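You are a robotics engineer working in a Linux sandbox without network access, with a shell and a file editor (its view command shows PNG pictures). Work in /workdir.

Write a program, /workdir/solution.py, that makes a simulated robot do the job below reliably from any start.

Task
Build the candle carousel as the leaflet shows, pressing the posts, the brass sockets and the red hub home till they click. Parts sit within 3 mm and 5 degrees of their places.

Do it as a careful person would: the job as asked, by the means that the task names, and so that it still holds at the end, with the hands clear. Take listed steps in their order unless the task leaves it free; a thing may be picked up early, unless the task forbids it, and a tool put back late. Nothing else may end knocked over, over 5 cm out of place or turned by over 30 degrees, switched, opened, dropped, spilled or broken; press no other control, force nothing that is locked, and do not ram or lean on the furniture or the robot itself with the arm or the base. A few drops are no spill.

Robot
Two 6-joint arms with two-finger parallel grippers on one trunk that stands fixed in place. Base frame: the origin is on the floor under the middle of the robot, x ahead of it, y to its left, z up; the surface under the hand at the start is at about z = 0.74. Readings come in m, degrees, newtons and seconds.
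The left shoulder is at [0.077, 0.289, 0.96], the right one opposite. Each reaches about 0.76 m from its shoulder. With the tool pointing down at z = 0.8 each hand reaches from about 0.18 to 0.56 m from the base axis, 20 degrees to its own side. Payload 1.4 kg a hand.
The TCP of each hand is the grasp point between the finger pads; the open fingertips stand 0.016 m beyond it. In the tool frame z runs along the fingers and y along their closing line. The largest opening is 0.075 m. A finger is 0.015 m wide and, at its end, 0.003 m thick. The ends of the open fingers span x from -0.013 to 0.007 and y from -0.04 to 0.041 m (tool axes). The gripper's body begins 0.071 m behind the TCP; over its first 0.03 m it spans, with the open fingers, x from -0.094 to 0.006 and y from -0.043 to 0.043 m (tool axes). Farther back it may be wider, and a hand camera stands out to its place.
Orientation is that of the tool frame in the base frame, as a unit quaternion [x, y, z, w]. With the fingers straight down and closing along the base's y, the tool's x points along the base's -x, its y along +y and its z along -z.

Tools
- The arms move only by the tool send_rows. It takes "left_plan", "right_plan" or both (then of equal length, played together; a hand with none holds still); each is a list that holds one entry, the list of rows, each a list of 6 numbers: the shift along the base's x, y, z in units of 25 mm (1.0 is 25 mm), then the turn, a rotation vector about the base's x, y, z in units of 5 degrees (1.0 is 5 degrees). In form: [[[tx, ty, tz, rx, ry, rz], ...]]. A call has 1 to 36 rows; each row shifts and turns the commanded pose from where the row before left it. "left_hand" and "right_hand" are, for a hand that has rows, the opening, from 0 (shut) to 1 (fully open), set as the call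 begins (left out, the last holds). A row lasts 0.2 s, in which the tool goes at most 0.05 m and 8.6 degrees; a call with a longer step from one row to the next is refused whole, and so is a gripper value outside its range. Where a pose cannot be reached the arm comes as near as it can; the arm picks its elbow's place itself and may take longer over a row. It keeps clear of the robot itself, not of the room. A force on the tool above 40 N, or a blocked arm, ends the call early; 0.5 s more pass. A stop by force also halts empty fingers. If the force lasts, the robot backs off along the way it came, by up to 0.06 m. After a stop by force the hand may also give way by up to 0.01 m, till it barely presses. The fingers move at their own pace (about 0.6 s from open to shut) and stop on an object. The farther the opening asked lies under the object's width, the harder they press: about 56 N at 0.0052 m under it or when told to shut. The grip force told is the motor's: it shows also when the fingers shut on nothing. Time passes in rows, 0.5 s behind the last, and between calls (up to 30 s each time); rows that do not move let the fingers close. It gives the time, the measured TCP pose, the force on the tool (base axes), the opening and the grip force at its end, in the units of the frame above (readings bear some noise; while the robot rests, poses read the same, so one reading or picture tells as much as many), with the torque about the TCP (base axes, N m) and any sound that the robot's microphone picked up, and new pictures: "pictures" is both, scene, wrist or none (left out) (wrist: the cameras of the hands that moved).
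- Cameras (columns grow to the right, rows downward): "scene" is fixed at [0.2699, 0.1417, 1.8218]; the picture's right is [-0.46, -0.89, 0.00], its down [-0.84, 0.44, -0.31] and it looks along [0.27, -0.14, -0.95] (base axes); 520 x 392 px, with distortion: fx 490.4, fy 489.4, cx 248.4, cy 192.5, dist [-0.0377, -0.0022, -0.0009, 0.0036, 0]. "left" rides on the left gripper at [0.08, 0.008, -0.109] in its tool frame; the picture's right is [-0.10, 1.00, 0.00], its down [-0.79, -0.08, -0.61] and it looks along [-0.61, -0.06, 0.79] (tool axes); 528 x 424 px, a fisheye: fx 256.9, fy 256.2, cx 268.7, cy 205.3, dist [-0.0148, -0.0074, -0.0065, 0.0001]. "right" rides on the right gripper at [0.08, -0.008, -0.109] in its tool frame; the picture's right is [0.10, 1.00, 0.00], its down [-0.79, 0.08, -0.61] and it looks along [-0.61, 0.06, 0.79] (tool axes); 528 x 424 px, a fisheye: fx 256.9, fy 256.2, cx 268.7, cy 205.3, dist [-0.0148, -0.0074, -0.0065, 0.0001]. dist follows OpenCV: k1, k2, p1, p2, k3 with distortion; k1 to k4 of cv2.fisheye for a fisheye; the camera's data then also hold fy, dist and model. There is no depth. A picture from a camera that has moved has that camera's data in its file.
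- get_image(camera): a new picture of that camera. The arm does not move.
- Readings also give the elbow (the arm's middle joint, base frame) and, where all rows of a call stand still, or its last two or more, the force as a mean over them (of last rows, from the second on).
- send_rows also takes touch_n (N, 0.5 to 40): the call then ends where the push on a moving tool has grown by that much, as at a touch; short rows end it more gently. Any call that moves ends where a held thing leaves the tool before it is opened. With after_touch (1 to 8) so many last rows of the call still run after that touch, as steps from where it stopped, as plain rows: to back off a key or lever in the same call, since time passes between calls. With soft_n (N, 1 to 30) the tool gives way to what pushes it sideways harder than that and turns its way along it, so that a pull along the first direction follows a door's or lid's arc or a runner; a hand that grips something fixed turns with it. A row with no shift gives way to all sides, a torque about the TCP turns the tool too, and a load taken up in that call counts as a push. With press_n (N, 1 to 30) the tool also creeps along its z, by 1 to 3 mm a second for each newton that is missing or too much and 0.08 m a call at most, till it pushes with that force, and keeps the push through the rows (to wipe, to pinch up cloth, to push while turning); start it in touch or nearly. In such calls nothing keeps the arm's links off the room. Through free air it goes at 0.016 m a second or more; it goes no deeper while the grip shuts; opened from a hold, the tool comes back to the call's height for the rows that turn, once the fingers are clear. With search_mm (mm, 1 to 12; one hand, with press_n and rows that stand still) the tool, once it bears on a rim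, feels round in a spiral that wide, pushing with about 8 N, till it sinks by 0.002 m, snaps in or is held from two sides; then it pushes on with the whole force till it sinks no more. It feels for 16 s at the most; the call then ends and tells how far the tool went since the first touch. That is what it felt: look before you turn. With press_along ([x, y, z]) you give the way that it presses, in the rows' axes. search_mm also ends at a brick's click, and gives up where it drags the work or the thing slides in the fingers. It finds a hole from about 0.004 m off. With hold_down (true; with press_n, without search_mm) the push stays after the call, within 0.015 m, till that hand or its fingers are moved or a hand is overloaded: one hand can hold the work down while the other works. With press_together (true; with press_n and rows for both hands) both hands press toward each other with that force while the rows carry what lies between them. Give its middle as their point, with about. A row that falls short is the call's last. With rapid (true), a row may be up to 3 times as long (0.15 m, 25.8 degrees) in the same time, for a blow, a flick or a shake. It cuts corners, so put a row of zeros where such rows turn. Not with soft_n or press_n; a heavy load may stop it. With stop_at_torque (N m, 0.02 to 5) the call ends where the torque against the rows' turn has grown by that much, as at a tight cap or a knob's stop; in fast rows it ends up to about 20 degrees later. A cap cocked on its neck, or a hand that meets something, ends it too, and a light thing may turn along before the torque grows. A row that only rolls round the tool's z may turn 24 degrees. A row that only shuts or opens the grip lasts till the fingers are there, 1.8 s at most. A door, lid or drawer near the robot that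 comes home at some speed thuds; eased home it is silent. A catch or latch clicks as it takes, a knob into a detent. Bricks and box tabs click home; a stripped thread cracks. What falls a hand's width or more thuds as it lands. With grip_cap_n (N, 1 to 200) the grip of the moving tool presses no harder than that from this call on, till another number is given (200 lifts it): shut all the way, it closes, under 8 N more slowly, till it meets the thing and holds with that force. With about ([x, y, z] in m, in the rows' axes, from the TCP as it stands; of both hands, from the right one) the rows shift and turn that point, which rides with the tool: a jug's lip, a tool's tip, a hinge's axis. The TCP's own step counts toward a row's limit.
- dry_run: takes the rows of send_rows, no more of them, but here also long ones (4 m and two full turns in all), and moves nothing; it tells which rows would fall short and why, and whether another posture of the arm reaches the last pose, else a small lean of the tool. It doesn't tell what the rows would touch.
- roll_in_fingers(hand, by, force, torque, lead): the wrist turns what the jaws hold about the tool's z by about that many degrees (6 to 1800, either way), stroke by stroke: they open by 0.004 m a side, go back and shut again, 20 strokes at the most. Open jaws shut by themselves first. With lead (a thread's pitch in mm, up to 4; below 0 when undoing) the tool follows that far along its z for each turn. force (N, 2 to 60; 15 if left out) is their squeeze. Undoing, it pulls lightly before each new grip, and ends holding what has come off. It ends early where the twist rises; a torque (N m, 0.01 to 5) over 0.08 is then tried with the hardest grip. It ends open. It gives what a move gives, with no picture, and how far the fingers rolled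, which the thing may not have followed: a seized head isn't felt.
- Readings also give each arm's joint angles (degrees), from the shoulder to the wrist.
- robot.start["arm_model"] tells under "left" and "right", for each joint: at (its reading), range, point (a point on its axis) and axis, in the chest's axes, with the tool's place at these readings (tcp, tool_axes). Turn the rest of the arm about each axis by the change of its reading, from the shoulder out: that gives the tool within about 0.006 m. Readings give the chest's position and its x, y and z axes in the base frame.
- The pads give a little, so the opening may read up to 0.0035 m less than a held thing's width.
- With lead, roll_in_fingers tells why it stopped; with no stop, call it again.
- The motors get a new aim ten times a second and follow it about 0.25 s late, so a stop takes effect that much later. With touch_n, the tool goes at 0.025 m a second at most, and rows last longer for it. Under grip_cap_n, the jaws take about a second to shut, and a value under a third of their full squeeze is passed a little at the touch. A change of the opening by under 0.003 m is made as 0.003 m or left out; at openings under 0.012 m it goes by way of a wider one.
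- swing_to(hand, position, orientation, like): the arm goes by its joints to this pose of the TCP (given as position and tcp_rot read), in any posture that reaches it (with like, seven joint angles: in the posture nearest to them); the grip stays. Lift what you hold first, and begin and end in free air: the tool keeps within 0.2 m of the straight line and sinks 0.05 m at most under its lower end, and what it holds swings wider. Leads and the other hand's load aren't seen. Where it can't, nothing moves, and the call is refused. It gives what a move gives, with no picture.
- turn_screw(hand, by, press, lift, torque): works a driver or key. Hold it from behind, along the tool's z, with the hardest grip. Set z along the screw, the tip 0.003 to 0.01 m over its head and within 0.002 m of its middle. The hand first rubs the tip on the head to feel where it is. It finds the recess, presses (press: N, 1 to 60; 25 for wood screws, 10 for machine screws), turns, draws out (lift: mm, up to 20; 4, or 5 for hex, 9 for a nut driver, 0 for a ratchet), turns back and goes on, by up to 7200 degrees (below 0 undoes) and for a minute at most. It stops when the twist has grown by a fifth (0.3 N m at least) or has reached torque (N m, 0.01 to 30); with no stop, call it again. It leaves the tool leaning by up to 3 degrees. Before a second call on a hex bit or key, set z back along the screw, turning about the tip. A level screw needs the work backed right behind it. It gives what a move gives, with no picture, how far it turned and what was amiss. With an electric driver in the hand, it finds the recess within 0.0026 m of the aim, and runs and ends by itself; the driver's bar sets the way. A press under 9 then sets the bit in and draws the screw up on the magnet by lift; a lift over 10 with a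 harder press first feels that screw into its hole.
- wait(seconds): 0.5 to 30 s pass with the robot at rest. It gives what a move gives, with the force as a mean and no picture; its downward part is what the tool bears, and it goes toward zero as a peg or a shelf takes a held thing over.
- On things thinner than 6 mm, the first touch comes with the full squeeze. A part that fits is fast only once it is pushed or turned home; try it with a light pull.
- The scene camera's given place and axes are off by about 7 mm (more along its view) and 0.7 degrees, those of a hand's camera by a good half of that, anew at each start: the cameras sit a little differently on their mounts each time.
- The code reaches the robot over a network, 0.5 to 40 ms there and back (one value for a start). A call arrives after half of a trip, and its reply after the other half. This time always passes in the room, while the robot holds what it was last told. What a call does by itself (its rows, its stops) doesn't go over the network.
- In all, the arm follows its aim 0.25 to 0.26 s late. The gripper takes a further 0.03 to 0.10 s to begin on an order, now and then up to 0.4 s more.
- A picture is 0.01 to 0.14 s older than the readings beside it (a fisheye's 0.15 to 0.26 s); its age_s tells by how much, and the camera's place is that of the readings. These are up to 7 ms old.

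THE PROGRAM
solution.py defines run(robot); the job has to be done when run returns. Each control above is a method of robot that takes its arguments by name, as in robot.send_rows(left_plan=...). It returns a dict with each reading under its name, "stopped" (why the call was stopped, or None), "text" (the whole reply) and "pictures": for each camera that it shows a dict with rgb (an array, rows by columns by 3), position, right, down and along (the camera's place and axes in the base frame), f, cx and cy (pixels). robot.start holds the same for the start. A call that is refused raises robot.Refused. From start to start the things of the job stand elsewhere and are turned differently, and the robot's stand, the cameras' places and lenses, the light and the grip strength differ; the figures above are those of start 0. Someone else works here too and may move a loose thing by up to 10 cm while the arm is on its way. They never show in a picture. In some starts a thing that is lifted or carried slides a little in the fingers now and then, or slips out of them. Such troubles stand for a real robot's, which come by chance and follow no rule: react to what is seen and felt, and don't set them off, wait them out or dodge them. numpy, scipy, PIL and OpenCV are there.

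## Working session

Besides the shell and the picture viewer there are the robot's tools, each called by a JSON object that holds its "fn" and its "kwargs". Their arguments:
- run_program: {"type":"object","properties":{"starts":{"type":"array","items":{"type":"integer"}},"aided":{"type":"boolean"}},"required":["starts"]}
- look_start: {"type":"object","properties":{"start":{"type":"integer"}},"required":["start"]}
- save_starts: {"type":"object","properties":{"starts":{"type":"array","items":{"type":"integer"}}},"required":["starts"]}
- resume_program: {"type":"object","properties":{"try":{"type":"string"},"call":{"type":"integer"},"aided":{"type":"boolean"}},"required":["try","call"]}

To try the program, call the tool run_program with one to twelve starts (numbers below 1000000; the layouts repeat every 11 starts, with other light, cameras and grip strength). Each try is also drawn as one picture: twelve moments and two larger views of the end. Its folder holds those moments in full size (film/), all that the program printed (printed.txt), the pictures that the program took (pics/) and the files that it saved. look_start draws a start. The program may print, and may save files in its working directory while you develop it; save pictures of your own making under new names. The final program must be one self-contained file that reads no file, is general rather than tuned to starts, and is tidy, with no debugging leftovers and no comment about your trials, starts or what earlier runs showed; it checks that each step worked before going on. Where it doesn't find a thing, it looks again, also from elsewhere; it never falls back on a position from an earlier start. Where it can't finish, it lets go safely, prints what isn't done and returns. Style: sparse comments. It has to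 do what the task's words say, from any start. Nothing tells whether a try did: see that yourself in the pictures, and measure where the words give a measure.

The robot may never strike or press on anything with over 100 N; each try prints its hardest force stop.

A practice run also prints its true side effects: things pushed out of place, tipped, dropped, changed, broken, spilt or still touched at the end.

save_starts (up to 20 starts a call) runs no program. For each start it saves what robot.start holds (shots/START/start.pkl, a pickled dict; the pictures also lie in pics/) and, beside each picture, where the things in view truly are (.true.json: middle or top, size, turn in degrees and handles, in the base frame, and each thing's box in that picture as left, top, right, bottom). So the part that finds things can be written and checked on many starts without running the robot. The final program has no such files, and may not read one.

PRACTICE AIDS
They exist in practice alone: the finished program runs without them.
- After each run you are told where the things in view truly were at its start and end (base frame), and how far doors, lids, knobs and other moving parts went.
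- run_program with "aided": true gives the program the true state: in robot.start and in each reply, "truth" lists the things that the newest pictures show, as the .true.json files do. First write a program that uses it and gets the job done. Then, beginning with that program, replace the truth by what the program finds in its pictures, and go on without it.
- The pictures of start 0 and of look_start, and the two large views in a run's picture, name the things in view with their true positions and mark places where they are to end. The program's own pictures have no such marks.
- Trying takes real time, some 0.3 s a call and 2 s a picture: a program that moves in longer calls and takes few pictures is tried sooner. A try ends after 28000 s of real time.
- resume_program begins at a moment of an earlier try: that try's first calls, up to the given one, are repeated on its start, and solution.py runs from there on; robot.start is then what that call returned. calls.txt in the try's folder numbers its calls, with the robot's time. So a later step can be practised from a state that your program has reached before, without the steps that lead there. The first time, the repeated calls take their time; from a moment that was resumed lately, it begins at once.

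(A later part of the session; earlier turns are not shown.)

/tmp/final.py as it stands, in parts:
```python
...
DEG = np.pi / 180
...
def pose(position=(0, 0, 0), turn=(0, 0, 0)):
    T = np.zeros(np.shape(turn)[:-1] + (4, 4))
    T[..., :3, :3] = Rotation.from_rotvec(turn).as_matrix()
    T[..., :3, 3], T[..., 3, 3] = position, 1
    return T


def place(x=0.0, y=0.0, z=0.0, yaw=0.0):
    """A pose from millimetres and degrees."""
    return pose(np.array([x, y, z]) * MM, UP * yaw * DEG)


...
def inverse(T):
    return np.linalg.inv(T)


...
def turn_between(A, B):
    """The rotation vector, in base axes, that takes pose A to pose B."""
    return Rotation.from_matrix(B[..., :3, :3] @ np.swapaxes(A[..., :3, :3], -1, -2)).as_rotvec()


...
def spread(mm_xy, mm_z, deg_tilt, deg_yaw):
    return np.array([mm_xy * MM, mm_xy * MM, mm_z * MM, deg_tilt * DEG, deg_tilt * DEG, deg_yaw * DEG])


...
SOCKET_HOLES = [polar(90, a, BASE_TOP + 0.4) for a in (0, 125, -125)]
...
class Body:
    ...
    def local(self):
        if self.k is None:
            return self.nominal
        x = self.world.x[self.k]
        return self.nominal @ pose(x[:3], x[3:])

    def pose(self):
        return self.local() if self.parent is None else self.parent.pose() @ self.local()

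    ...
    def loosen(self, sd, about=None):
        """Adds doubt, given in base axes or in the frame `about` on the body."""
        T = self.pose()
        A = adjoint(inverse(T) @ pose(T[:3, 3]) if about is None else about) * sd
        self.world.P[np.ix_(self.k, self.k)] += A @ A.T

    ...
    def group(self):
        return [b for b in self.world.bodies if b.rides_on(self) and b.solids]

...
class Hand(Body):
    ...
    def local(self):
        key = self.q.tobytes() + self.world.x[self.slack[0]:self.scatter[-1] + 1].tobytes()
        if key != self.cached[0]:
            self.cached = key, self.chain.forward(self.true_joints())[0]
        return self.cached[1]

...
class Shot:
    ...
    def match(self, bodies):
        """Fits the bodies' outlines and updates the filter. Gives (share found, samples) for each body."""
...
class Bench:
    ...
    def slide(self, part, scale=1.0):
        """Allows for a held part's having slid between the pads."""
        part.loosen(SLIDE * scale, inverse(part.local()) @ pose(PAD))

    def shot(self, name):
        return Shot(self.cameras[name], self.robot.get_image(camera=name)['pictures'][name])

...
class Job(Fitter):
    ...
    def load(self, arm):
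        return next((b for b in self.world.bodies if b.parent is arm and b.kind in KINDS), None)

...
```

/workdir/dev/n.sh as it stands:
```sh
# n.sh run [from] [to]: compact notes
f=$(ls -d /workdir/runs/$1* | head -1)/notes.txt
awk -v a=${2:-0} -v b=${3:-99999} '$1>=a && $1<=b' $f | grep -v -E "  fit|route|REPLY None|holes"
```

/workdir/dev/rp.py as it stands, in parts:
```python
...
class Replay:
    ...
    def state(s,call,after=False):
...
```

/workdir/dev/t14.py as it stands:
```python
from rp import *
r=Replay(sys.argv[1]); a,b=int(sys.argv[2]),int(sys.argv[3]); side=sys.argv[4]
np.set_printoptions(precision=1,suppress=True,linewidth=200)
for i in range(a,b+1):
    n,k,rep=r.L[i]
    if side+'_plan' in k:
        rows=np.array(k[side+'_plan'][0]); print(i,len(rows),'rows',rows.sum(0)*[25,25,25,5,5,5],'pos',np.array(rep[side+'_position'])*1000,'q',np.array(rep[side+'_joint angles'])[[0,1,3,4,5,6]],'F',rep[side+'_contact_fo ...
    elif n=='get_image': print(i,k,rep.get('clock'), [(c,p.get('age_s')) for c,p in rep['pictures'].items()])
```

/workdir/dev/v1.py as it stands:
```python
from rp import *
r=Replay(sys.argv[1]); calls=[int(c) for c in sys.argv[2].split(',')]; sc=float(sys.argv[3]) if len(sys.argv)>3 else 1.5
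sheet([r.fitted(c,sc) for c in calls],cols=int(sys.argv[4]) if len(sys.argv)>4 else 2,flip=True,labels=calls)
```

View /workdir/view/a.png

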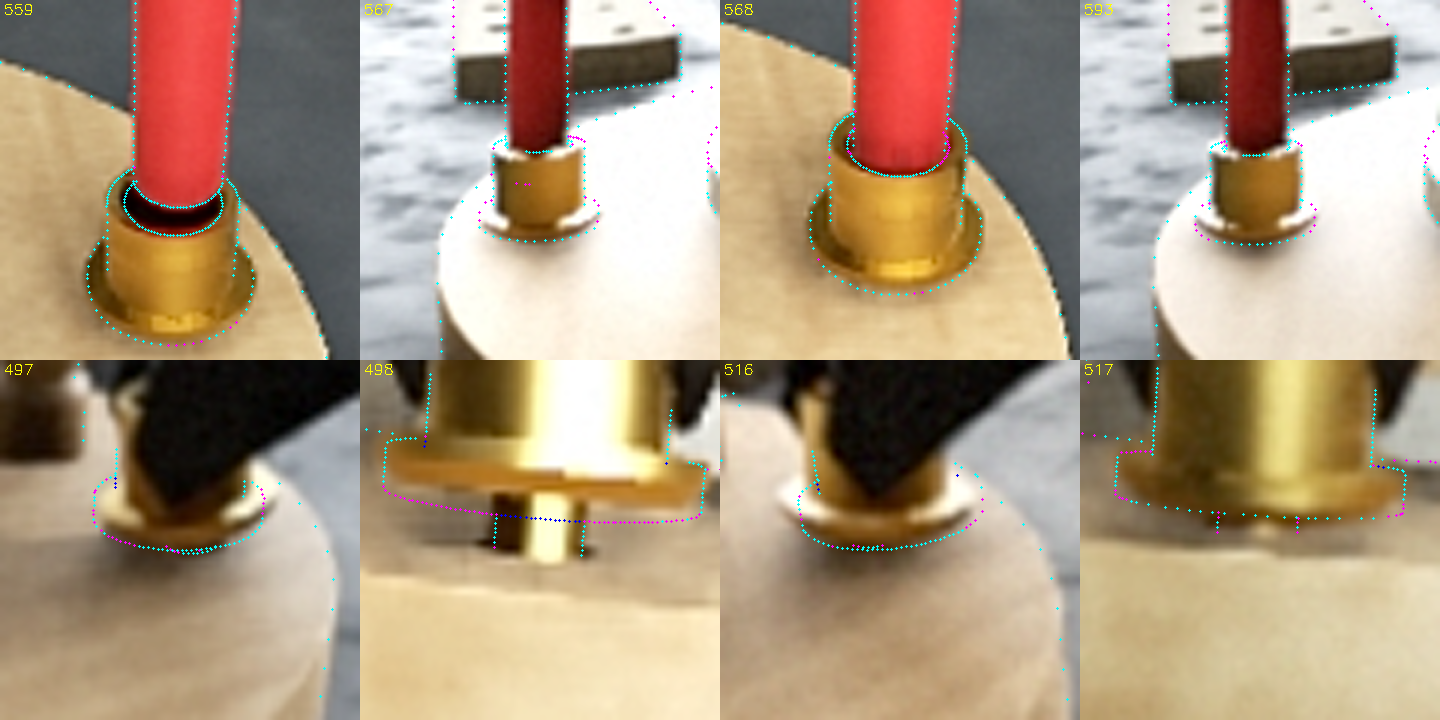

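```bash
cd /workdir/dev; cat > t59.py <<'E'
import glob,re,sys,collections
import numpy as np
kind0=sys.argv[1]; rows=[]
for d in sorted(sum((glob.glob('/workdir/runs/'+p+'*') for p in sys.argv[2:]),[])):
    try: lines=[l for l in open(d+'/notes.txt') if '  fit' not in l]
    except Exception: continue
    kind=None; cur=None
    for l in lines:
        w=l.replace('[',' ').replace(']',' ').split()
        if len(w)<2: continue
        if w[1]=='STEP': kind,idx=w[3],w[2]
        if kind!=kind0: continue
        if w[1]=='aligned': cur=dict(run=d[-11:],idx=idx,p=[],before=None)
        if cur is None: continue
        if w[1] in('dip','wiggle','pushed'): cur['before']=[float(v) for v in w[2:5]]
        if w[1]=='down': cur['down']=[float(v) for v in w[2:5]]; cur['p'].append('|')
        if w[1]=='push': cur['p'].append(w[2]+('!' if w[-1]=='True' else ''))
        if w[1]=='seated': cur['end']=[float(v) for v in w[2:5]]; rows.append(cur); cur=None
print(len(rows),collections.Counter((r['idx'],r['p'][-1]) for r in rows))
for r in rows:
    if (r['p'][-1] not in('19!','25!','|') if kind0 in('socket','post','hub') else r['end'][2]<-2): print(r['run'],r['idx'],' '.join(r['p']),r['before'],r['down'],r['end'])
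for idx in sorted({r['idx'] for r in rows}):
    k=[r for r in rows if r['idx']==idx]
    print(idx,*[f"{n} {np.mean([r[n] for r in k],0).round(1)}±{np.std([r[n] for r in k],0).round(1)}" for n in('before','down','end')])
E
for k in socket post hub candle vane tree bar turntable; do echo == $k; python3 t59.py $k 026 027 028 029 030 031 032 033; done 2>&1 | cut -c1-250; python3 t14.py 033_start79 686 712 right | cut -c1-170 | grep -v camera; grep -E "^(69[0-9]|70[0-9]|71[0-2]) " ../runs/033_start79/notes.txt | cut -c1-140 | awk '!s[$1 $2 $3]++'
```

```text
== socket
108 Counter({('7', '19!'): 18, ('9', '19!'): 17, ('7', '|'): 16, ('8', '|'): 12, ('8', '19!'): 11, ('9', '25!'): 9, ('8', '25!'): 6, ('9', '|'): 3, ('7', '35'): 2, ('0', '19!'): 2, ('9', '30!'): 2, ('9', '35'): 2, ('7', '25!'): 1, ('0', '35'): 1, ('1
028_start55 7 19 27 | 19 25 30 35 [-0.8, 0.5, 3.8] [-0.0, 0.3, -6.2] [1.7, 8.7, 2.3]
028_start55 7 19 27 | 19 25 30 35 [-0.3, 2.1, 4.4] [-3.2, 0.6, -6.5] [-1.9, 4.8, -2.7]
030_start59 0 19 27 | 19 25 30 35 [0.7, 0.1, 3.9] [0.4, -0.2, -5.7] [1.3, 0.3, -5.8]
030_start59 2 19 | 19 25 30! [0.7, 0.2, 4.7] [0.1, -0.2, -5.3] [-0.39, -0.41, -1.11]
031_start71 9 | 19 25 30! [1.1, 0.1, 3.8] [-1.3, -2.7, -5.9] [0.56, -1.46, 1.31]
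032_start74 8 | 19 25 30 35! [0.2, 0.3, 3.8] [-2.5, -1.7, -6.6] [2.0, 2.7, 0.0]
033_start76 9 | 19 25 30! [0.7, 0.3, 3.7] [-0.9, -3.5, -6.4] [0.5, 0.5, 2.2]
033_start79 9 19 | 19 25 30 35 [1.0, 1.2, 5.3] [-0.5, -2.1, -4.0] [-1.3, -0.1, -4.2]
033_start80 9 19 | 19 25 30 35 [1.7, 2.9, 5.2] [2.5, 0.4, -3.5] [1.4, 3.9, -2.5]
0 before [0.6 0.2 5.9]±[0.2 0.4 2.5] down [ 0.4  0.1 -4.6]±[0.8 0.4 3.4] end [ 0.4  0.1 -2.2]±[0.9 0.4 2.1]
1 before [-0.4 -0.2  7.6]±[0.3 0.2 1.4] down [-0.4 -0.3 -2.8]±[0.3 0.1 1.2] end [-0.4 -0.4 -1.6]±[0.2 0.1 0. ]
2 before [0.5 0.2 5.4]±[0.2 0.  0.7] down [ 0.2  0.  -4.2]±[0.  0.2 1.2] end [-0.3 -0.2 -0.8]±[0.1 0.2 0.3]
7 before [-0.   0.4  6.3]±[1.3 0.8 2.6] down [ 0.1  0.2 -3.7]±[1.4 0.9 2.3] end [-0.1  0.8 -0.9]±[1.3 1.7 0.9]
8 before [ 0.7 -0.   6.6]±[0.7 0.9 2.2] down [ 0.5  0.1 -3.1]±[1.  1.  1.8] end [ 0.8  0.4 -1.1]±[0.8 1.  0.6]
9 before [0.5 0.4 5.3]±[1.1 1.  1.5] down [ 0.5 -0.9 -4. ]±[1.2 1.3 1.3] end [ 0.6  0.  -0.8]±[1.  1.1 1.1]
== post
66 Counter({('1', '19!'): 31, ('0', '19!'): 28, ('0', '25!'): 3, ('1', '25!'): 2, ('0', '|'): 1, ('1', '35'): 1})
033_start77 1 | 19 25 30 35 [1.5, -0.5, 5.1] [0.2, -0.9, 1.7] [49.9, 15.8, 52.5]
0 before [0.3 0.5 7. ]±[0.9 0.7 2.6] down [-0.4 -0.1 -1.1]±[1.1 0.8 0.7] end [-0.4 -0.2 -0.3]±[1.1 0.8 0.5]
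1 before [0.9 0.5 6.5]±[1.  0.5 2.4] down [-0.1 -0.1 -1.2]±[1.3 0.5 0.8] end [1.5 0.5 1.4]±[8.5 2.7 8.9]
== hub
25 Counter({('13', '25!'): 24, ('13', '19!'): 1})
13 before [ 0.4 -0.4  8.8]±[0.4 0.4 3. ] down [-0.8  0.8 -2.4]±[0.7 0.8 0.6] end [-0.2 -0.1 -0.4]±[0.9 0.7 0.4]
== candle
80 Counter({('10', '|'): 30, ('11', '|'): 25, ('12', '|'): 25})
032_start75 10 | [1.2, 0.2, 6.2] [-0.0, -0.3, -3.8] [0.2, -1.0, -3.0]
033_start79 10 | [1.8, 1.0, 5.2] [0.3, 0.4, -4.7] [-0.1, 0.4, -5.8]
033_start79 10 | [1.0, 0.7, 7.8] [0.1, 1.6, -7.3] [0.9, 1.0, -6.6]
033_start79 10 | [1.5, 0.7, 5.9] [1.0, -0.4, -5.5] [0.4, 0.1, -7.2]
033_start79 10 | [0.1, 1.8, 7.4] [1.4, -0.7, -6.5] [0.6, 1.0, -6.9]
10 before [0.9 1.5 9.8]±[0.6 0.9 4.5] down [ 0.3  1.1 -1.3]±[0.6 1.  2.4] end [ 0.4  1.1 -0.8]±[0.5 1.  2.5]
11 before [0.9 0.9 5.7]±[0.4 0.4 1.8] down [0.3 0.4 1.2]±[0.5 0.5 0.5] end [0.3 0.4 1.2]±[0.5 0.5 0.5]
12 before [1.1 0.6 4.6]±[0.4 0.3 0.6] down [0.5 0.5 1.3]±[0.5 0.3 0.3] end [0.5 0.5 1.3]±[0.5 0.3 0.3]
== vane
157 Counter({('15', '|'): 28, ('18', '|'): 27, ('19', '|'): 27, ('14', '|'): 25, ('16', '|'): 25, ('17', '|'): 25})
14 before [ 0.5 -0.3  9. ]±[0.7 0.6 2.8] down [-0.9  0.2 -1.8]±[0.7 1.1 0.4] end [-1.4  1.5 -0.6]±[0.7 0.8 0.4]
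15 before [ 0.6 -0.2  7.7]±[0.9 0.6 3.1] down [ 0.   0.2 -1.2]±[1.1 0.9 0.8] end [-0.3  1.1 -0.2]±[1.3 1.1 0.4]
16 before [ 0.5 -0.3  9.2]±[0.7 0.8 2.9] down [-0.5  0.4 -1.4]±[0.5 0.8 0.4] end [-0.9  1.6 -0.2]±[0.7 0.7 0.4]
17 before [ 0.2 -0.1  7.7]±[0.7 0.9 2.7] down [-0.4  0.5 -1.3]±[0.6 1.1 0.5] end [-0.7  1.4 -0.2]±[0.5 1.2 0.5]
18 before [ 0.5 -0.3  7.7]±[0.7 0.5 2.3] down [-0.   0.3 -1.2]±[1.1 0.8 0.5] end [-0.5  1.3 -0.2]±[1.2 0.9 0.4]
19 before [ 0.1 -0.   7.6]±[0.6 0.4 2.3] down [-0.4  0.1 -1. ]±[0.7 0.8 0.5] end [-0.7  0.9 -0.4]±[0.7 0.8 0.4]
== tree
99 Counter({('3', '|'): 33, ('4', '|'): 33, ('5', '|'): 33})
3 before [1.  1.8 6. ]±[0.8 1.1 1.7] down [-0.4  0.   0.3]±[0.6 0.7 0.8] end [-0.4  0.1  0.4]±[0.6 0.7 0.7]
4 before [1.8 1.5 6.5]±[1.2 0.8 1.4] down [ 0.  -0.1  0.5]±[0.8 0.6 0.4] end [ 0.  -0.1  0.5]±[0.8 0.6 0.4]
5 before [2.  1.4 6.2]±[1.3 1.  1.4] down [-0.1 -0.2  0.5]±[0.8 0.6 0.6] end [-0.1 -0.2  0.5]±[0.8 0.6 0.6]
== bar
33 Counter({('6', '|'): 33})
6 before [-0.   0.3  6.3]±[0.4 0.4 3.4] down [-0.9  0.2 -0.7]±[0.5 0.5 1.1] end [-0.8  0.2 -0.3]±[0.5 0.5 0.4]
== turntable
33 Counter({('2', '|'): 33})
2 before [ 0.8 -0.7  5.1]±[0.4 0.3 0.7] down [-0.   0.2  0.6]±[0.5 0.5 0.4] end [-0.   0.2  0.6]±[0.5 0.5 0.4]
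687 4 rows [ 3.7  1.8 32.4  0.4 -1.7  0.1] pos [548.3 -62.6 845.4] q [ 16.7  47.4  77.1  24.8  48.  -46.8] F [-0.6, -0.1, -3.0] t 1231.7 
688 6 rows [  9.7 -12.    2.9  -0.2   3.3   0.7] pos [564.  -71.5 880.3] q [ 15.2  48.4  66.9  35.3  47.2 -48.7] F [-8.8, -1.1, -0.7] t 1233.6 
689 23 rows [  25.8 -304.5   -0.6   -5.7   -0.3  -87.4] pos [ 587.7 -370.8  854.7] q [-8.  36.2 93.8  7.5 89.5  1.7] F [7.8, -1.5, -0.9] t 1240.0 
691 8 rows [ -4.5   6.9 -62.    0.    3.1   2.8] pos [ 590.6 -369.5  827.8] q [-7.8 39.4 95.4  2.3 89.4  1.6] F [0.5, -1.1, 2.7] t 1242.9 
695 1 rows [ 6.4  0.4 20.1  0.3 -1.6 -0.5] pos [ 589.9 -369.2  827. ] q [-7.8 39.4 95.7  2.  89.3  1.4] F [0.8, -0.8, -0.5] t 1247.7 
699 14 rows [ 1.4  0.2 81.5 -0.2 -1.5 -0. ] pos [ 586.8 -369.3  886.4] q [-7.8 33.1 91.2 12.9 89.3  1.4] F [0.2, 0.1, -4.0] t 1258.1 
700 5 rows [-4.4  0.6 29.3  0.   0.1 -0. ] pos [ 587.2 -368.7  917.3] q [-7.7 31.1 87.  19.1 89.4  1.4] F [0.0, 0.6, -4.3] t 1259.8 
702 3 rows [ 1.5 42.7 21.7  0.2 -0.2 -1. ] pos [ 588.2 -323.1  941.6] q [-2.1 29.1 84.5 23.4 92.6  5.1] F [-0.7, -0.5, -3.8] t 1264.6 
703 7 rows [ -10.4   11.  -124.2    0.6    2.9    7.8] pos [ 580.6 -316.2  851.2] q [-2.1 34.3 98.1  4.9 89.4  1.8] F [0.1, -0.3, 3.1] t 1266.5 
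705 7 rows [  8.7  -7.4 -22.2  -0.1  -0.7  -0.6] pos [ 586.8 -321.6  828.7] q [-2.8 37.8 98.1  1.  89.   1.3] F [-3.3, 1.2, 2.2] t 1269.6 
709 1 rows [ 0.7  0.6 15.2 -0.2 -0.8 -0.8] pos [ 587.  -321.7  829.1] q [-2.8 37.8 98.1  1.  89.   1.4] F [2.0, 0.0, -0.8] t 1275.5 
690   fit right tray:0.91/54 cand:0.92/47 cand:0.90/42 s2.1
692   fit right tray:0.91/54 cand:0.90/54 cand:0.92/46 s2.6
693   fit left tray:0.25/43 cand:0.92/7 s0.6
693 TROUBLE the tray is not where it was line_up look look
696   fit scene base:0.91/88 turn:0.59/67 bar:0.83/84 post:0.80/8 post:0.73/8 tree:0.74/11 tree:0.15/6 tree:0.83/9 sock:0.87/23 sock:0.76/23
696 find tray 0.418 [0.55 -0.32 0.74] 0.622 [0.599]
697   fit left base:0.86/30 turn:0.83/205 bar:0.50/64 post:0.84/93 post:0.88/66 tree:0.26/17 tree:0.85/47 tree:0.61/19 sock:0.63/44 sock:0.6
698   fit right tray:0.61/59 cand:0.78/118 cand:0.91/55 s2.3
699 withdraw [-0.0 0.0 30.0]
700 aim [20.8] -0.661
700 outlook left 1.29 4
700 route 2 0 1
701 route 3 0 3
704   fit right tray:0.53/52 cand:0.01/47 cand:0.92/43 s2.1
706   fit right tray:0.54/48 cand:0.01/57 cand:0.92/49 s2.4
707   fit left tray:0.08/93 cand:0.83/11 s1.6
707 TROUBLE the tray is not where it was line_up look look
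710   fit scene base:0.91/46 turn:0.63/47 bar:0.80/54 post:0.73/8 tree:0.77/8 tree:0.16/1 tree:0.82/9 sock:0.85/23 s0.5
712   fit right tray:0.90/49 cand:0.91/51 cand:0.92/41 s2.1
712 find tray 0.576 [0.57 -0.37 0.74] 0.91 [0.899 0.913 0.918]
712 withdraw [-0.0 0.0 30.0]
```

```bash
cd /workdir/dev; cat > /tmp/a.py <<'E'
from v2 import *
ims=[]
for run,before,calls in (('033_start79',483,(498,497)),('033_start80',504,(517,516))):
    r=Replay(run); J=r.job; W=J.world
    r.state(before,True); arm=J.arms['right']; part=J.load(arm); b0=J.base.pose(); l0=part.local()
    r.state(calls[0]-2); part=J.load(arm); J.slide(part,np.array([1.5,1,1.5,2,4,1])); J.base.loosen(spread(3,0,0,1))
    for it in range(2):
      for c in calls:
        sh=r.shot(c); print(c,[(round(a,2),int(b)) for a,b in sh.match([J.base,part]+[b for b in J.base.group() if b.kind in('post','socket','turntable')])][:2])
    T=inverse(J.base.pose()@place(*SOCKET_HOLES[2]))@part.pose()
    print('base shift',(J.base.pose()@place(*SOCKET_HOLES[2])-b0@place(*SOCKET_HOLES[2]))[:3,3]*1000,'part axis',part.pose()[:3,2]/DEG,'origin over seat',(part.pose()-J.base.pose()@place(*SOCKET_HOLES[2]))[:3,3]*1000,'in hand',(part.local()-l0)[:3,3]*1000, turn_between(l0,part.local())/DEG,'tool y',arm.pose()[:3,1])
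E
PYTHONPATH=.:$PYTHONPATH python3 /tmp/a.py; sh n.sh 033_start77 85 135 | grep -v guess | cut -c1-140; python3 t14.py 033_start77 108 128 right | cut -c1-170 | grep -v camera; python3 - <<'E'
import pickle
L=pickle.load(open('/workdir/runs/033_start79/log.pkl','rb'))
print([(i,L[i][2].get('right_width')) for i in range(686,716) if 'right_width' in L[i][2]])
E
grep -E "^(70[7-9]|71[0-9]) " ../runs/033_start79/notes.txt | cut -c1-110 | uniq | head -30
```

```text
498 [(np.float64(0.88), 81), (np.float64(0.86), 107)]
497 [(np.float64(0.75), 79), (np.float64(0.58), 35)]
498 [(np.float64(0.88), 81), (np.float64(0.84), 104)]
497 [(np.float64(0.75), 79), (np.float64(0.61), 35)]
base shift [-0.09 -0.4   0.11] part axis [ 3.44  4.06 57.05] origin over seat [-1.43 -1.93  4.75] in hand [ 1.48 -0.06 -4.1 ] [-0.9   5.15  0.04] tool y [-0.85  0.52  0.01]
517 [(np.float64(0.85), 82), (np.float64(0.83), 79)]
516 [(np.float64(0.74), 43), (np.float64(0.67), 52)]
517 [(np.float64(0.85), 82), (np.float64(0.86), 84)]
516 [(np.float64(0.74), 43), (np.float64(0.66), 53)]
base shift [0.12 0.04 0.07] part axis [-2.03 -6.12 56.93] origin over seat [-0.38 -1.08  2.82] in hand [-2.06  0.19  1.97] [-0.39 -7.04  0.34] tool y [-0.87  0.49  0.03]
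88 grip miss [0.41 -0.06 -0.05 -0.10 -0.08 0.06]
90 width 0.0137
92 in hand [-1.5 -0.4 1.5 -0.2 0.6 -0.0] 0.873
92 aim [20.8] -0.538
92 outlook left 2.4 29
94 withdraw [-0.0 -0.0 20.0]
100 shifted post 0.637 0.721
101 hover [-3.7 -1.8 -5.1 -0.0 -0.4 0.2] 1.77
105 shifted post 0.598 0.701
105 hover [1.6 1.1 -6.9 0.6 -1.5 0.3] 5.16
109 hover [-4.3 -3.6 -2.0 -0.8 0.9 0.1] 4.68
117 hover [-4.1 -1.7 -2.6 -0.4 0.9 0.3] 3.19
125 shifted post 0.599 0.693
126 hover [-10.7 -0.4 56.3 0.3 3.7 0.4] 44.5
128 aligned [-0.12 -1.10 0.70 0.16 -0.55 -0.02] -4.64
129 dip [1.5 -0.5 5.1 0.4 -1.1 -0.0]
130 down [0.2 -0.9 1.7 -0.0 -0.1 -0.0]
131 push 19 [443.6 -156.8 882.2] False
132 push 25 [430.1 -161.7 863.3] False
133 push 30 [428.0 -162.5 856.9] False
134 push 35 [428.9 -161.8 846.4] False
134 seated [49.9 15.8 52.5 2.9 -9.1 -0.1] [6.1 -2.8 -16.1 -1.5 -2.7 -0.1]
110 3 rows [-0.2  3.6 12.7  1.3 -0.2 -0.4] pos [ 458.8 -148.3  849.7] q [ 20.4  22.7 110.9  15.5  89.9   4.2] F [-0.6, -0.1, -0.6] t 194.6 
111 3 rows [ 0.3 -0.4  0.3  0.1 -0.  -0.1] pos [ 458.9 -148.7  849.7] q [ 20.3  22.7 110.8  15.6  90.    4.2] F [-0.7, 0.7, -0.3] t 195.7 
112 3 rows [ 0.  -0.2  0.  -0.   0.1 -0. ] pos [ 458.7 -149.3  849.8] q [ 20.3  22.7 110.8  15.6  90.    4.2] F [0.2, -0.1, -0.1] t 196.8 
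113 3 rows [-0.2 -0.5  0.1 -0.   0.  -0. ] pos [ 458.5 -149.   849.9] q [ 20.4  22.6 110.8  15.6  90.    4.2] F [-1.3, -0.3, -1.5] t 197.9 
114 3 rows [-0.2  0.4  0.1  0.  -0.   0.1] pos [ 458.4 -149.1  849.9] q [ 20.4  22.6 110.8  15.7  90.1   4.2] F [-0.5, -0.7, -0.9] t 199.1 
115 3 rows [-0.2  0.1  0.  -0.   0.1  0. ] pos [ 458.3 -149.1  849.8] q [ 20.4  22.6 110.8  15.7  90.1   4.2] F [1.2, 0.0, -1.3] t 200.2 
116 3 rows [-0.1 -0.  -0.1 -0.   0.   0. ] pos [ 458.2 -148.7  850.3] q [ 20.4  22.6 110.8  15.7  90.2   4.2] F [-1.0, -0.7, -1.3] t 201.3 
118 3 rows [-0.1  1.3  0.6  0.2 -0.   0.2] pos [ 457.9 -148.6  850.3] q [ 20.4  22.6 110.8  15.8  90.1   4.2] F [1.1, 0.5, -1.0] t 204.4 
119 3 rows [-0.1  0.2  0.1  0.1  0.   0. ] pos [ 457.9 -148.6  850.3] q [ 20.4  22.6 110.8  15.8  90.1   4.2] F [0.6, -0.7, 0.0] t 205.5 
120 3 rows [0. 0. 0. 0. 0. 0.] pos [ 457.8 -148.6  850.3] q [ 20.4  22.6 110.8  15.8  90.1   4.2] F [1.6, -0.5, -0.2] t 206.6 
121 3 rows [-0.  0.  0.  0. -0.  0.] pos [ 457.8 -148.8  850.3] q [ 20.4  22.6 110.8  15.8  90.1   4.2] F [2.4, 0.5, -0.5] t 207.7 
122 3 rows [ 0.1 -0.2  0.  -0.  -0.  -0. ] pos [ 457.8 -148.9  850.3] q [ 20.4  22.6 110.8  15.9  90.1   4.2] F [1.5, -0.3, -0.8] t 208.9 
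123 3 rows [ 0.1 -0.1  0.  -0.   0.  -0. ] pos [ 458.2 -149.3  850. ] q [ 20.3  22.6 110.8  15.9  90.1   4.2] F [1.0, 0.2, -1.5] t 210.0 
124 3 rows [ 0.3 -0.9 -0.4 -0.1  0.  -0.2] pos [ 458.2 -149.4  850. ] q [ 20.3  22.6 110.8  15.9  90.1   4.2] F [0.1, -0.1, -0.8] t 211.1 
127 21 rows [ 3.2  0.2 65.9  0.5  5.3  1.5] pos [ 461.7 -147.4  921.4] q [19.5 20.1 95.9 36.4 87.6  4. ] F [-5.4, -2.1, -1.5] t 218.4 
128 4 rows [-0.  -3.2 -6.4 -0.9 -2.6 -1.6] pos [ 459.3 -149.9  912.8] q [19.5 20.  98.  34.6 88.3  4. ] F [2.7, 0.7, 1.8] t 219.8 
[(687, 0.0126), (688, 0.0126), (689, 0.0126), (691, 0.0126), (694, 0.0126), (695, 0.0126), (699, 0.0126), (700, 0.0126), (701, 0.0126), (702, 0.0126), (703, 0.0126), (705, 0.0126), (708, 0.0126), (709, 0.0126), (713, 0.0126), (714, 0.0126), (715, 0.0126)]
707   fit left tray:0.08/93 cand:0.83/11 s1.6
707   fit left tray:0.16/89 cand:0.85/8 s2.0
707   fit left tray:0.08/91 cand:0.88/10 cand:0.90/7 s1.2
707 TROUBLE the tray is not where it was line_up look look
710   fit scene base:0.91/46 turn:0.63/47 bar:0.80/54 post:0.73/8 tree:0.77/8 tree:0.16/1 tree:0.82/9 sock:0.8
710   fit scene rack:0.91/54 vane:0.90/10 vane:0.88/32 vane:0.88/33 vane:0.89/32 vane:0.88/32 vane:0.88/32 s0.
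710   fit scene hub:0.85/73 s0.1
712   fit right tray:0.90/49 cand:0.91/51 cand:0.92/41 s2.1
712 find tray 0.576 [0.57 -0.37 0.74] 0.91 [0.899 0.913 0.918]
712 withdraw [-0.0 0.0 30.0]
713 route 3 0 6
```

```bash
cd /workdir/dev; grep -E "^(9[0-9]|10[0-9]|12[4-9]|13[0-9]) " ../runs/033_start77/notes.txt | grep fit | grep -v base | cut -c1-60 | tr '\n' ';' | sed 's/  fit//g'; python3 v1.py 033_start77 92,97,99,100,105,125 0.9 3
```

```text
92  right post:0.87/54 s1.4;98  right post:0.68/37 s0.5;98  right post:0.71/35 s0.7;98  right post:0.54/42 s1.0;98  right post:0.48/47 s1.6;98  right post:0.49/35 s1.3;98  right post:0.47/40 s1.1;98  right post:0.48/39 s1.2;98  right post:0.72/29 s1.3;100  right post:0.64/40 s0.4;100  right post:0.72/34 s0.6;101  left post:0.82/52 s4.8;105  right post:0.60/41 s1.7;105  right post:0.70/33 s0.9;105  right post:0.53/44 s1.2;105  right post:0.48/47 s0.4;105  right post:0.52/32 s0.9;105  right post:0.46/32 s1.1;105  right post:0.65/47 s4.1;105  right post:0.56/25 s1.0;108  right post:0.73/37 s0.3;109  left post:0.83/52 s5.0;125  right post:0.60/42 s0.6;125  right post:0.65/42 s0.7;125  right post:0.53/48 s1.5;125  right post:0.34/47 s0.9;125  right post:0.53/33 s0.5;125  right post:0.57/32 s1.3;125  right post:0.69/47 s3.9;125  right post:0.55/25 s0.3;126  left post:0.78/43 s2.3;Traceback (most recent call last):
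  File "/workdir/dev/v1.py", line 3, in <module>
    sheet([r.fitted(c,sc) for c in calls],cols=int(sys.argv[4]) if len(sys.argv)>4 else 2,flip=True,labels=calls)
           ~~~~~~~~^^^^^^
  File "/workdir/dev/rp.py", line 32, in fitted
    im=cv2.resize(s.rgb(call),None,fx=scale,fy=scale,interpolation=cv2.INTER_CUBIC)
                  ~~~~~^^^^^^
  File "/workdir/dev/rp.py", line 15, in rgb
    def rgb(s,call): return np.array(Image.open(s.files[call][1]).convert('RGB'))
                                                ~~~~~~~^^^^^^
KeyError: 97
```

```bash
cd /workdir/dev; python3 v1.py 033_start77 92,98,101,105,125,126 0.95 3
```

```text
(no output)
```

View /workdir/view/a.png

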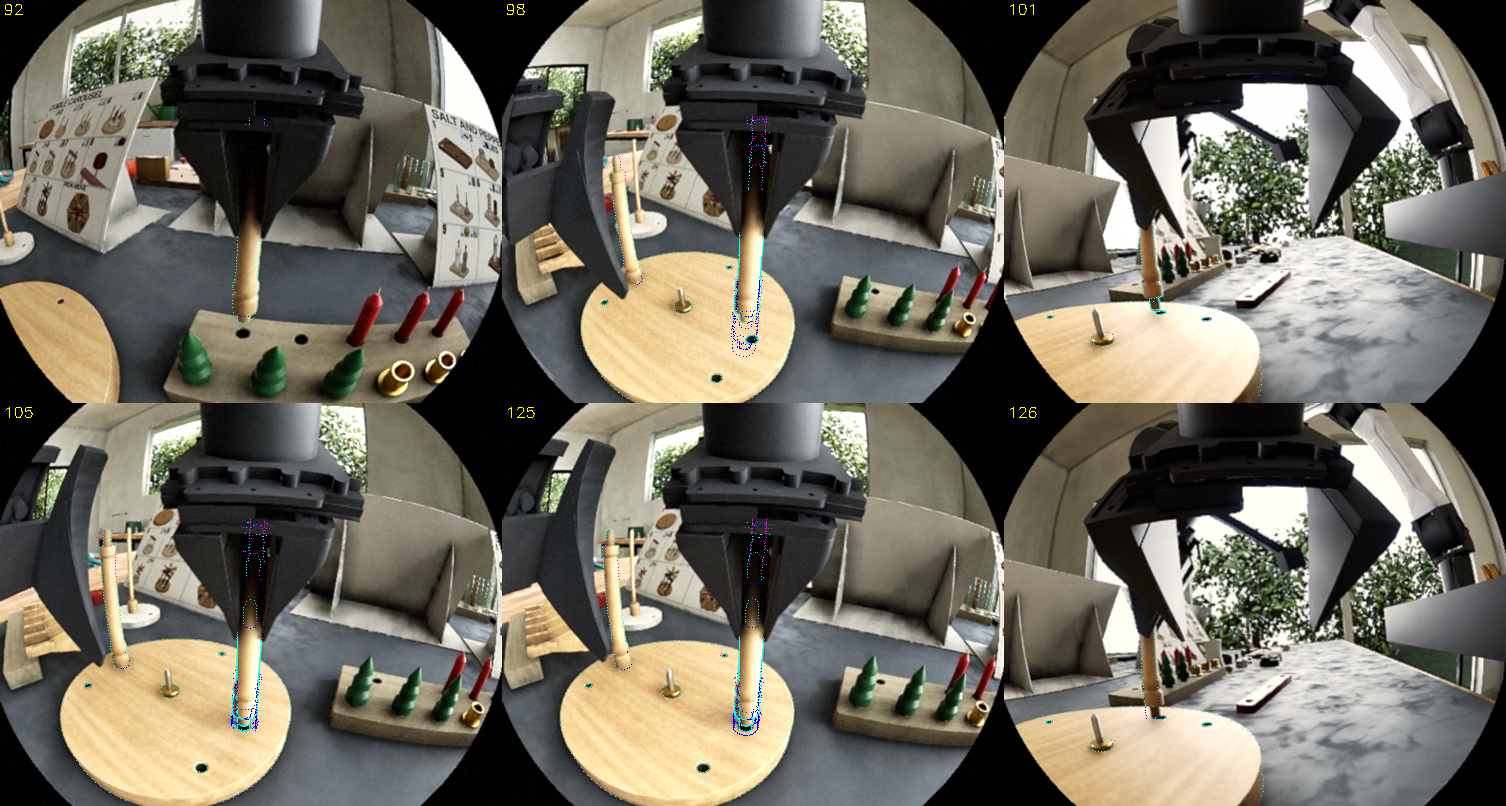

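```bash
cd /workdir/dev; cat t56.py; grep -H -E "shifted (post|turn|cand|tree|sock|bar|hub|vane)" ../runs/03[1-3]*/notes.txt | sed 's/.*runs.//; s/.notes.txt//' | tr '\n' ';'; echo; grep -H -E "INJECT post|post does not|post is not" ../runs/032*/notes.txt | cut -c1-120
```

```text
# re-track held part: t56.py RUN:calls ...
from v2 import *
ims=[];lab=[]
for spec in sys.argv[1:]:
    run,cs=spec.split(':'); r=Replay(run); J=r.job
    for c in map(int,cs.split(',')):
        r.state(c); sh=r.shot(c); part=next(b for b in J.world.bodies if b.parent in J.arms.values() and b.kind in KINDS); T=part.local()
        J.shares={}; q=J.track(sh,part); print(run,c,part.kind,'%.2f'%(q or 0),(apply(inverse(part.local()),PAD)-apply(inverse(T),PAD))*1000,turn_between(T,part.local())/DEG)
        ims.append(overlay(sh,[part],1)); lab.append(f'{c}')
sheet(ims,cols=3,flip=True,labels=lab)
031_start65:82 shifted post 0.564 0.65;031_start66:288 shifted tree 0.527 0.613;031_start69:406 shifted socket 0.677 0.783;032_start73:229 shifted bar 0.567 0.812;032_start74:67 shifted post 0.508 0.592;032_start74:78 shifted post 0.512 0.6;032_start74:240 shifted post 0.508 0.592;032_start74:241 shifted post 0.449 0.877;032_start75:1222 shifted vane 0.168 0.564;033_start74:623 shifted hub 0.535 0.834;033_start75:114 shifted post 0.643 0.745;033_start76:7 shifted turntable 0.524 0.618;033_start77:100 shifted post 0.637 0.721;033_start77:105 shifted post 0.598 0.701;033_start77:125 shifted post 0.599 0.693;033_start77:710 shifted socket 0.613 0.758;033_start78:244 shifted tree 0.557 0.646;033_start81:92 shifted post 0.572 0.683;033_start81:264 shifted tree 0.553 0.648;033_start84:99 shifted post 0.607 0.711;033_start84:101 shifted post 0.589 0.735;033_start84:314 shifted tree 0.519 0.617;
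../runs/032_start73/notes.txt:54 INJECT post [596.3 -319.8 784.6] 0.0143
../runs/032_start73/notes.txt:209 TROUBLE the post does not go in fit_part insert pass_gate
../runs/032_start74/notes.txt:52 INJECT post [565.2 -272.0 794.3] 0.0148
../runs/032_start74/notes.txt:296 TROUBLE the post does not go in fit_part insert pass_gate
../runs/032_start75/notes.txt:55 INJECT post [535.7 -282.4 972.2] 0
```

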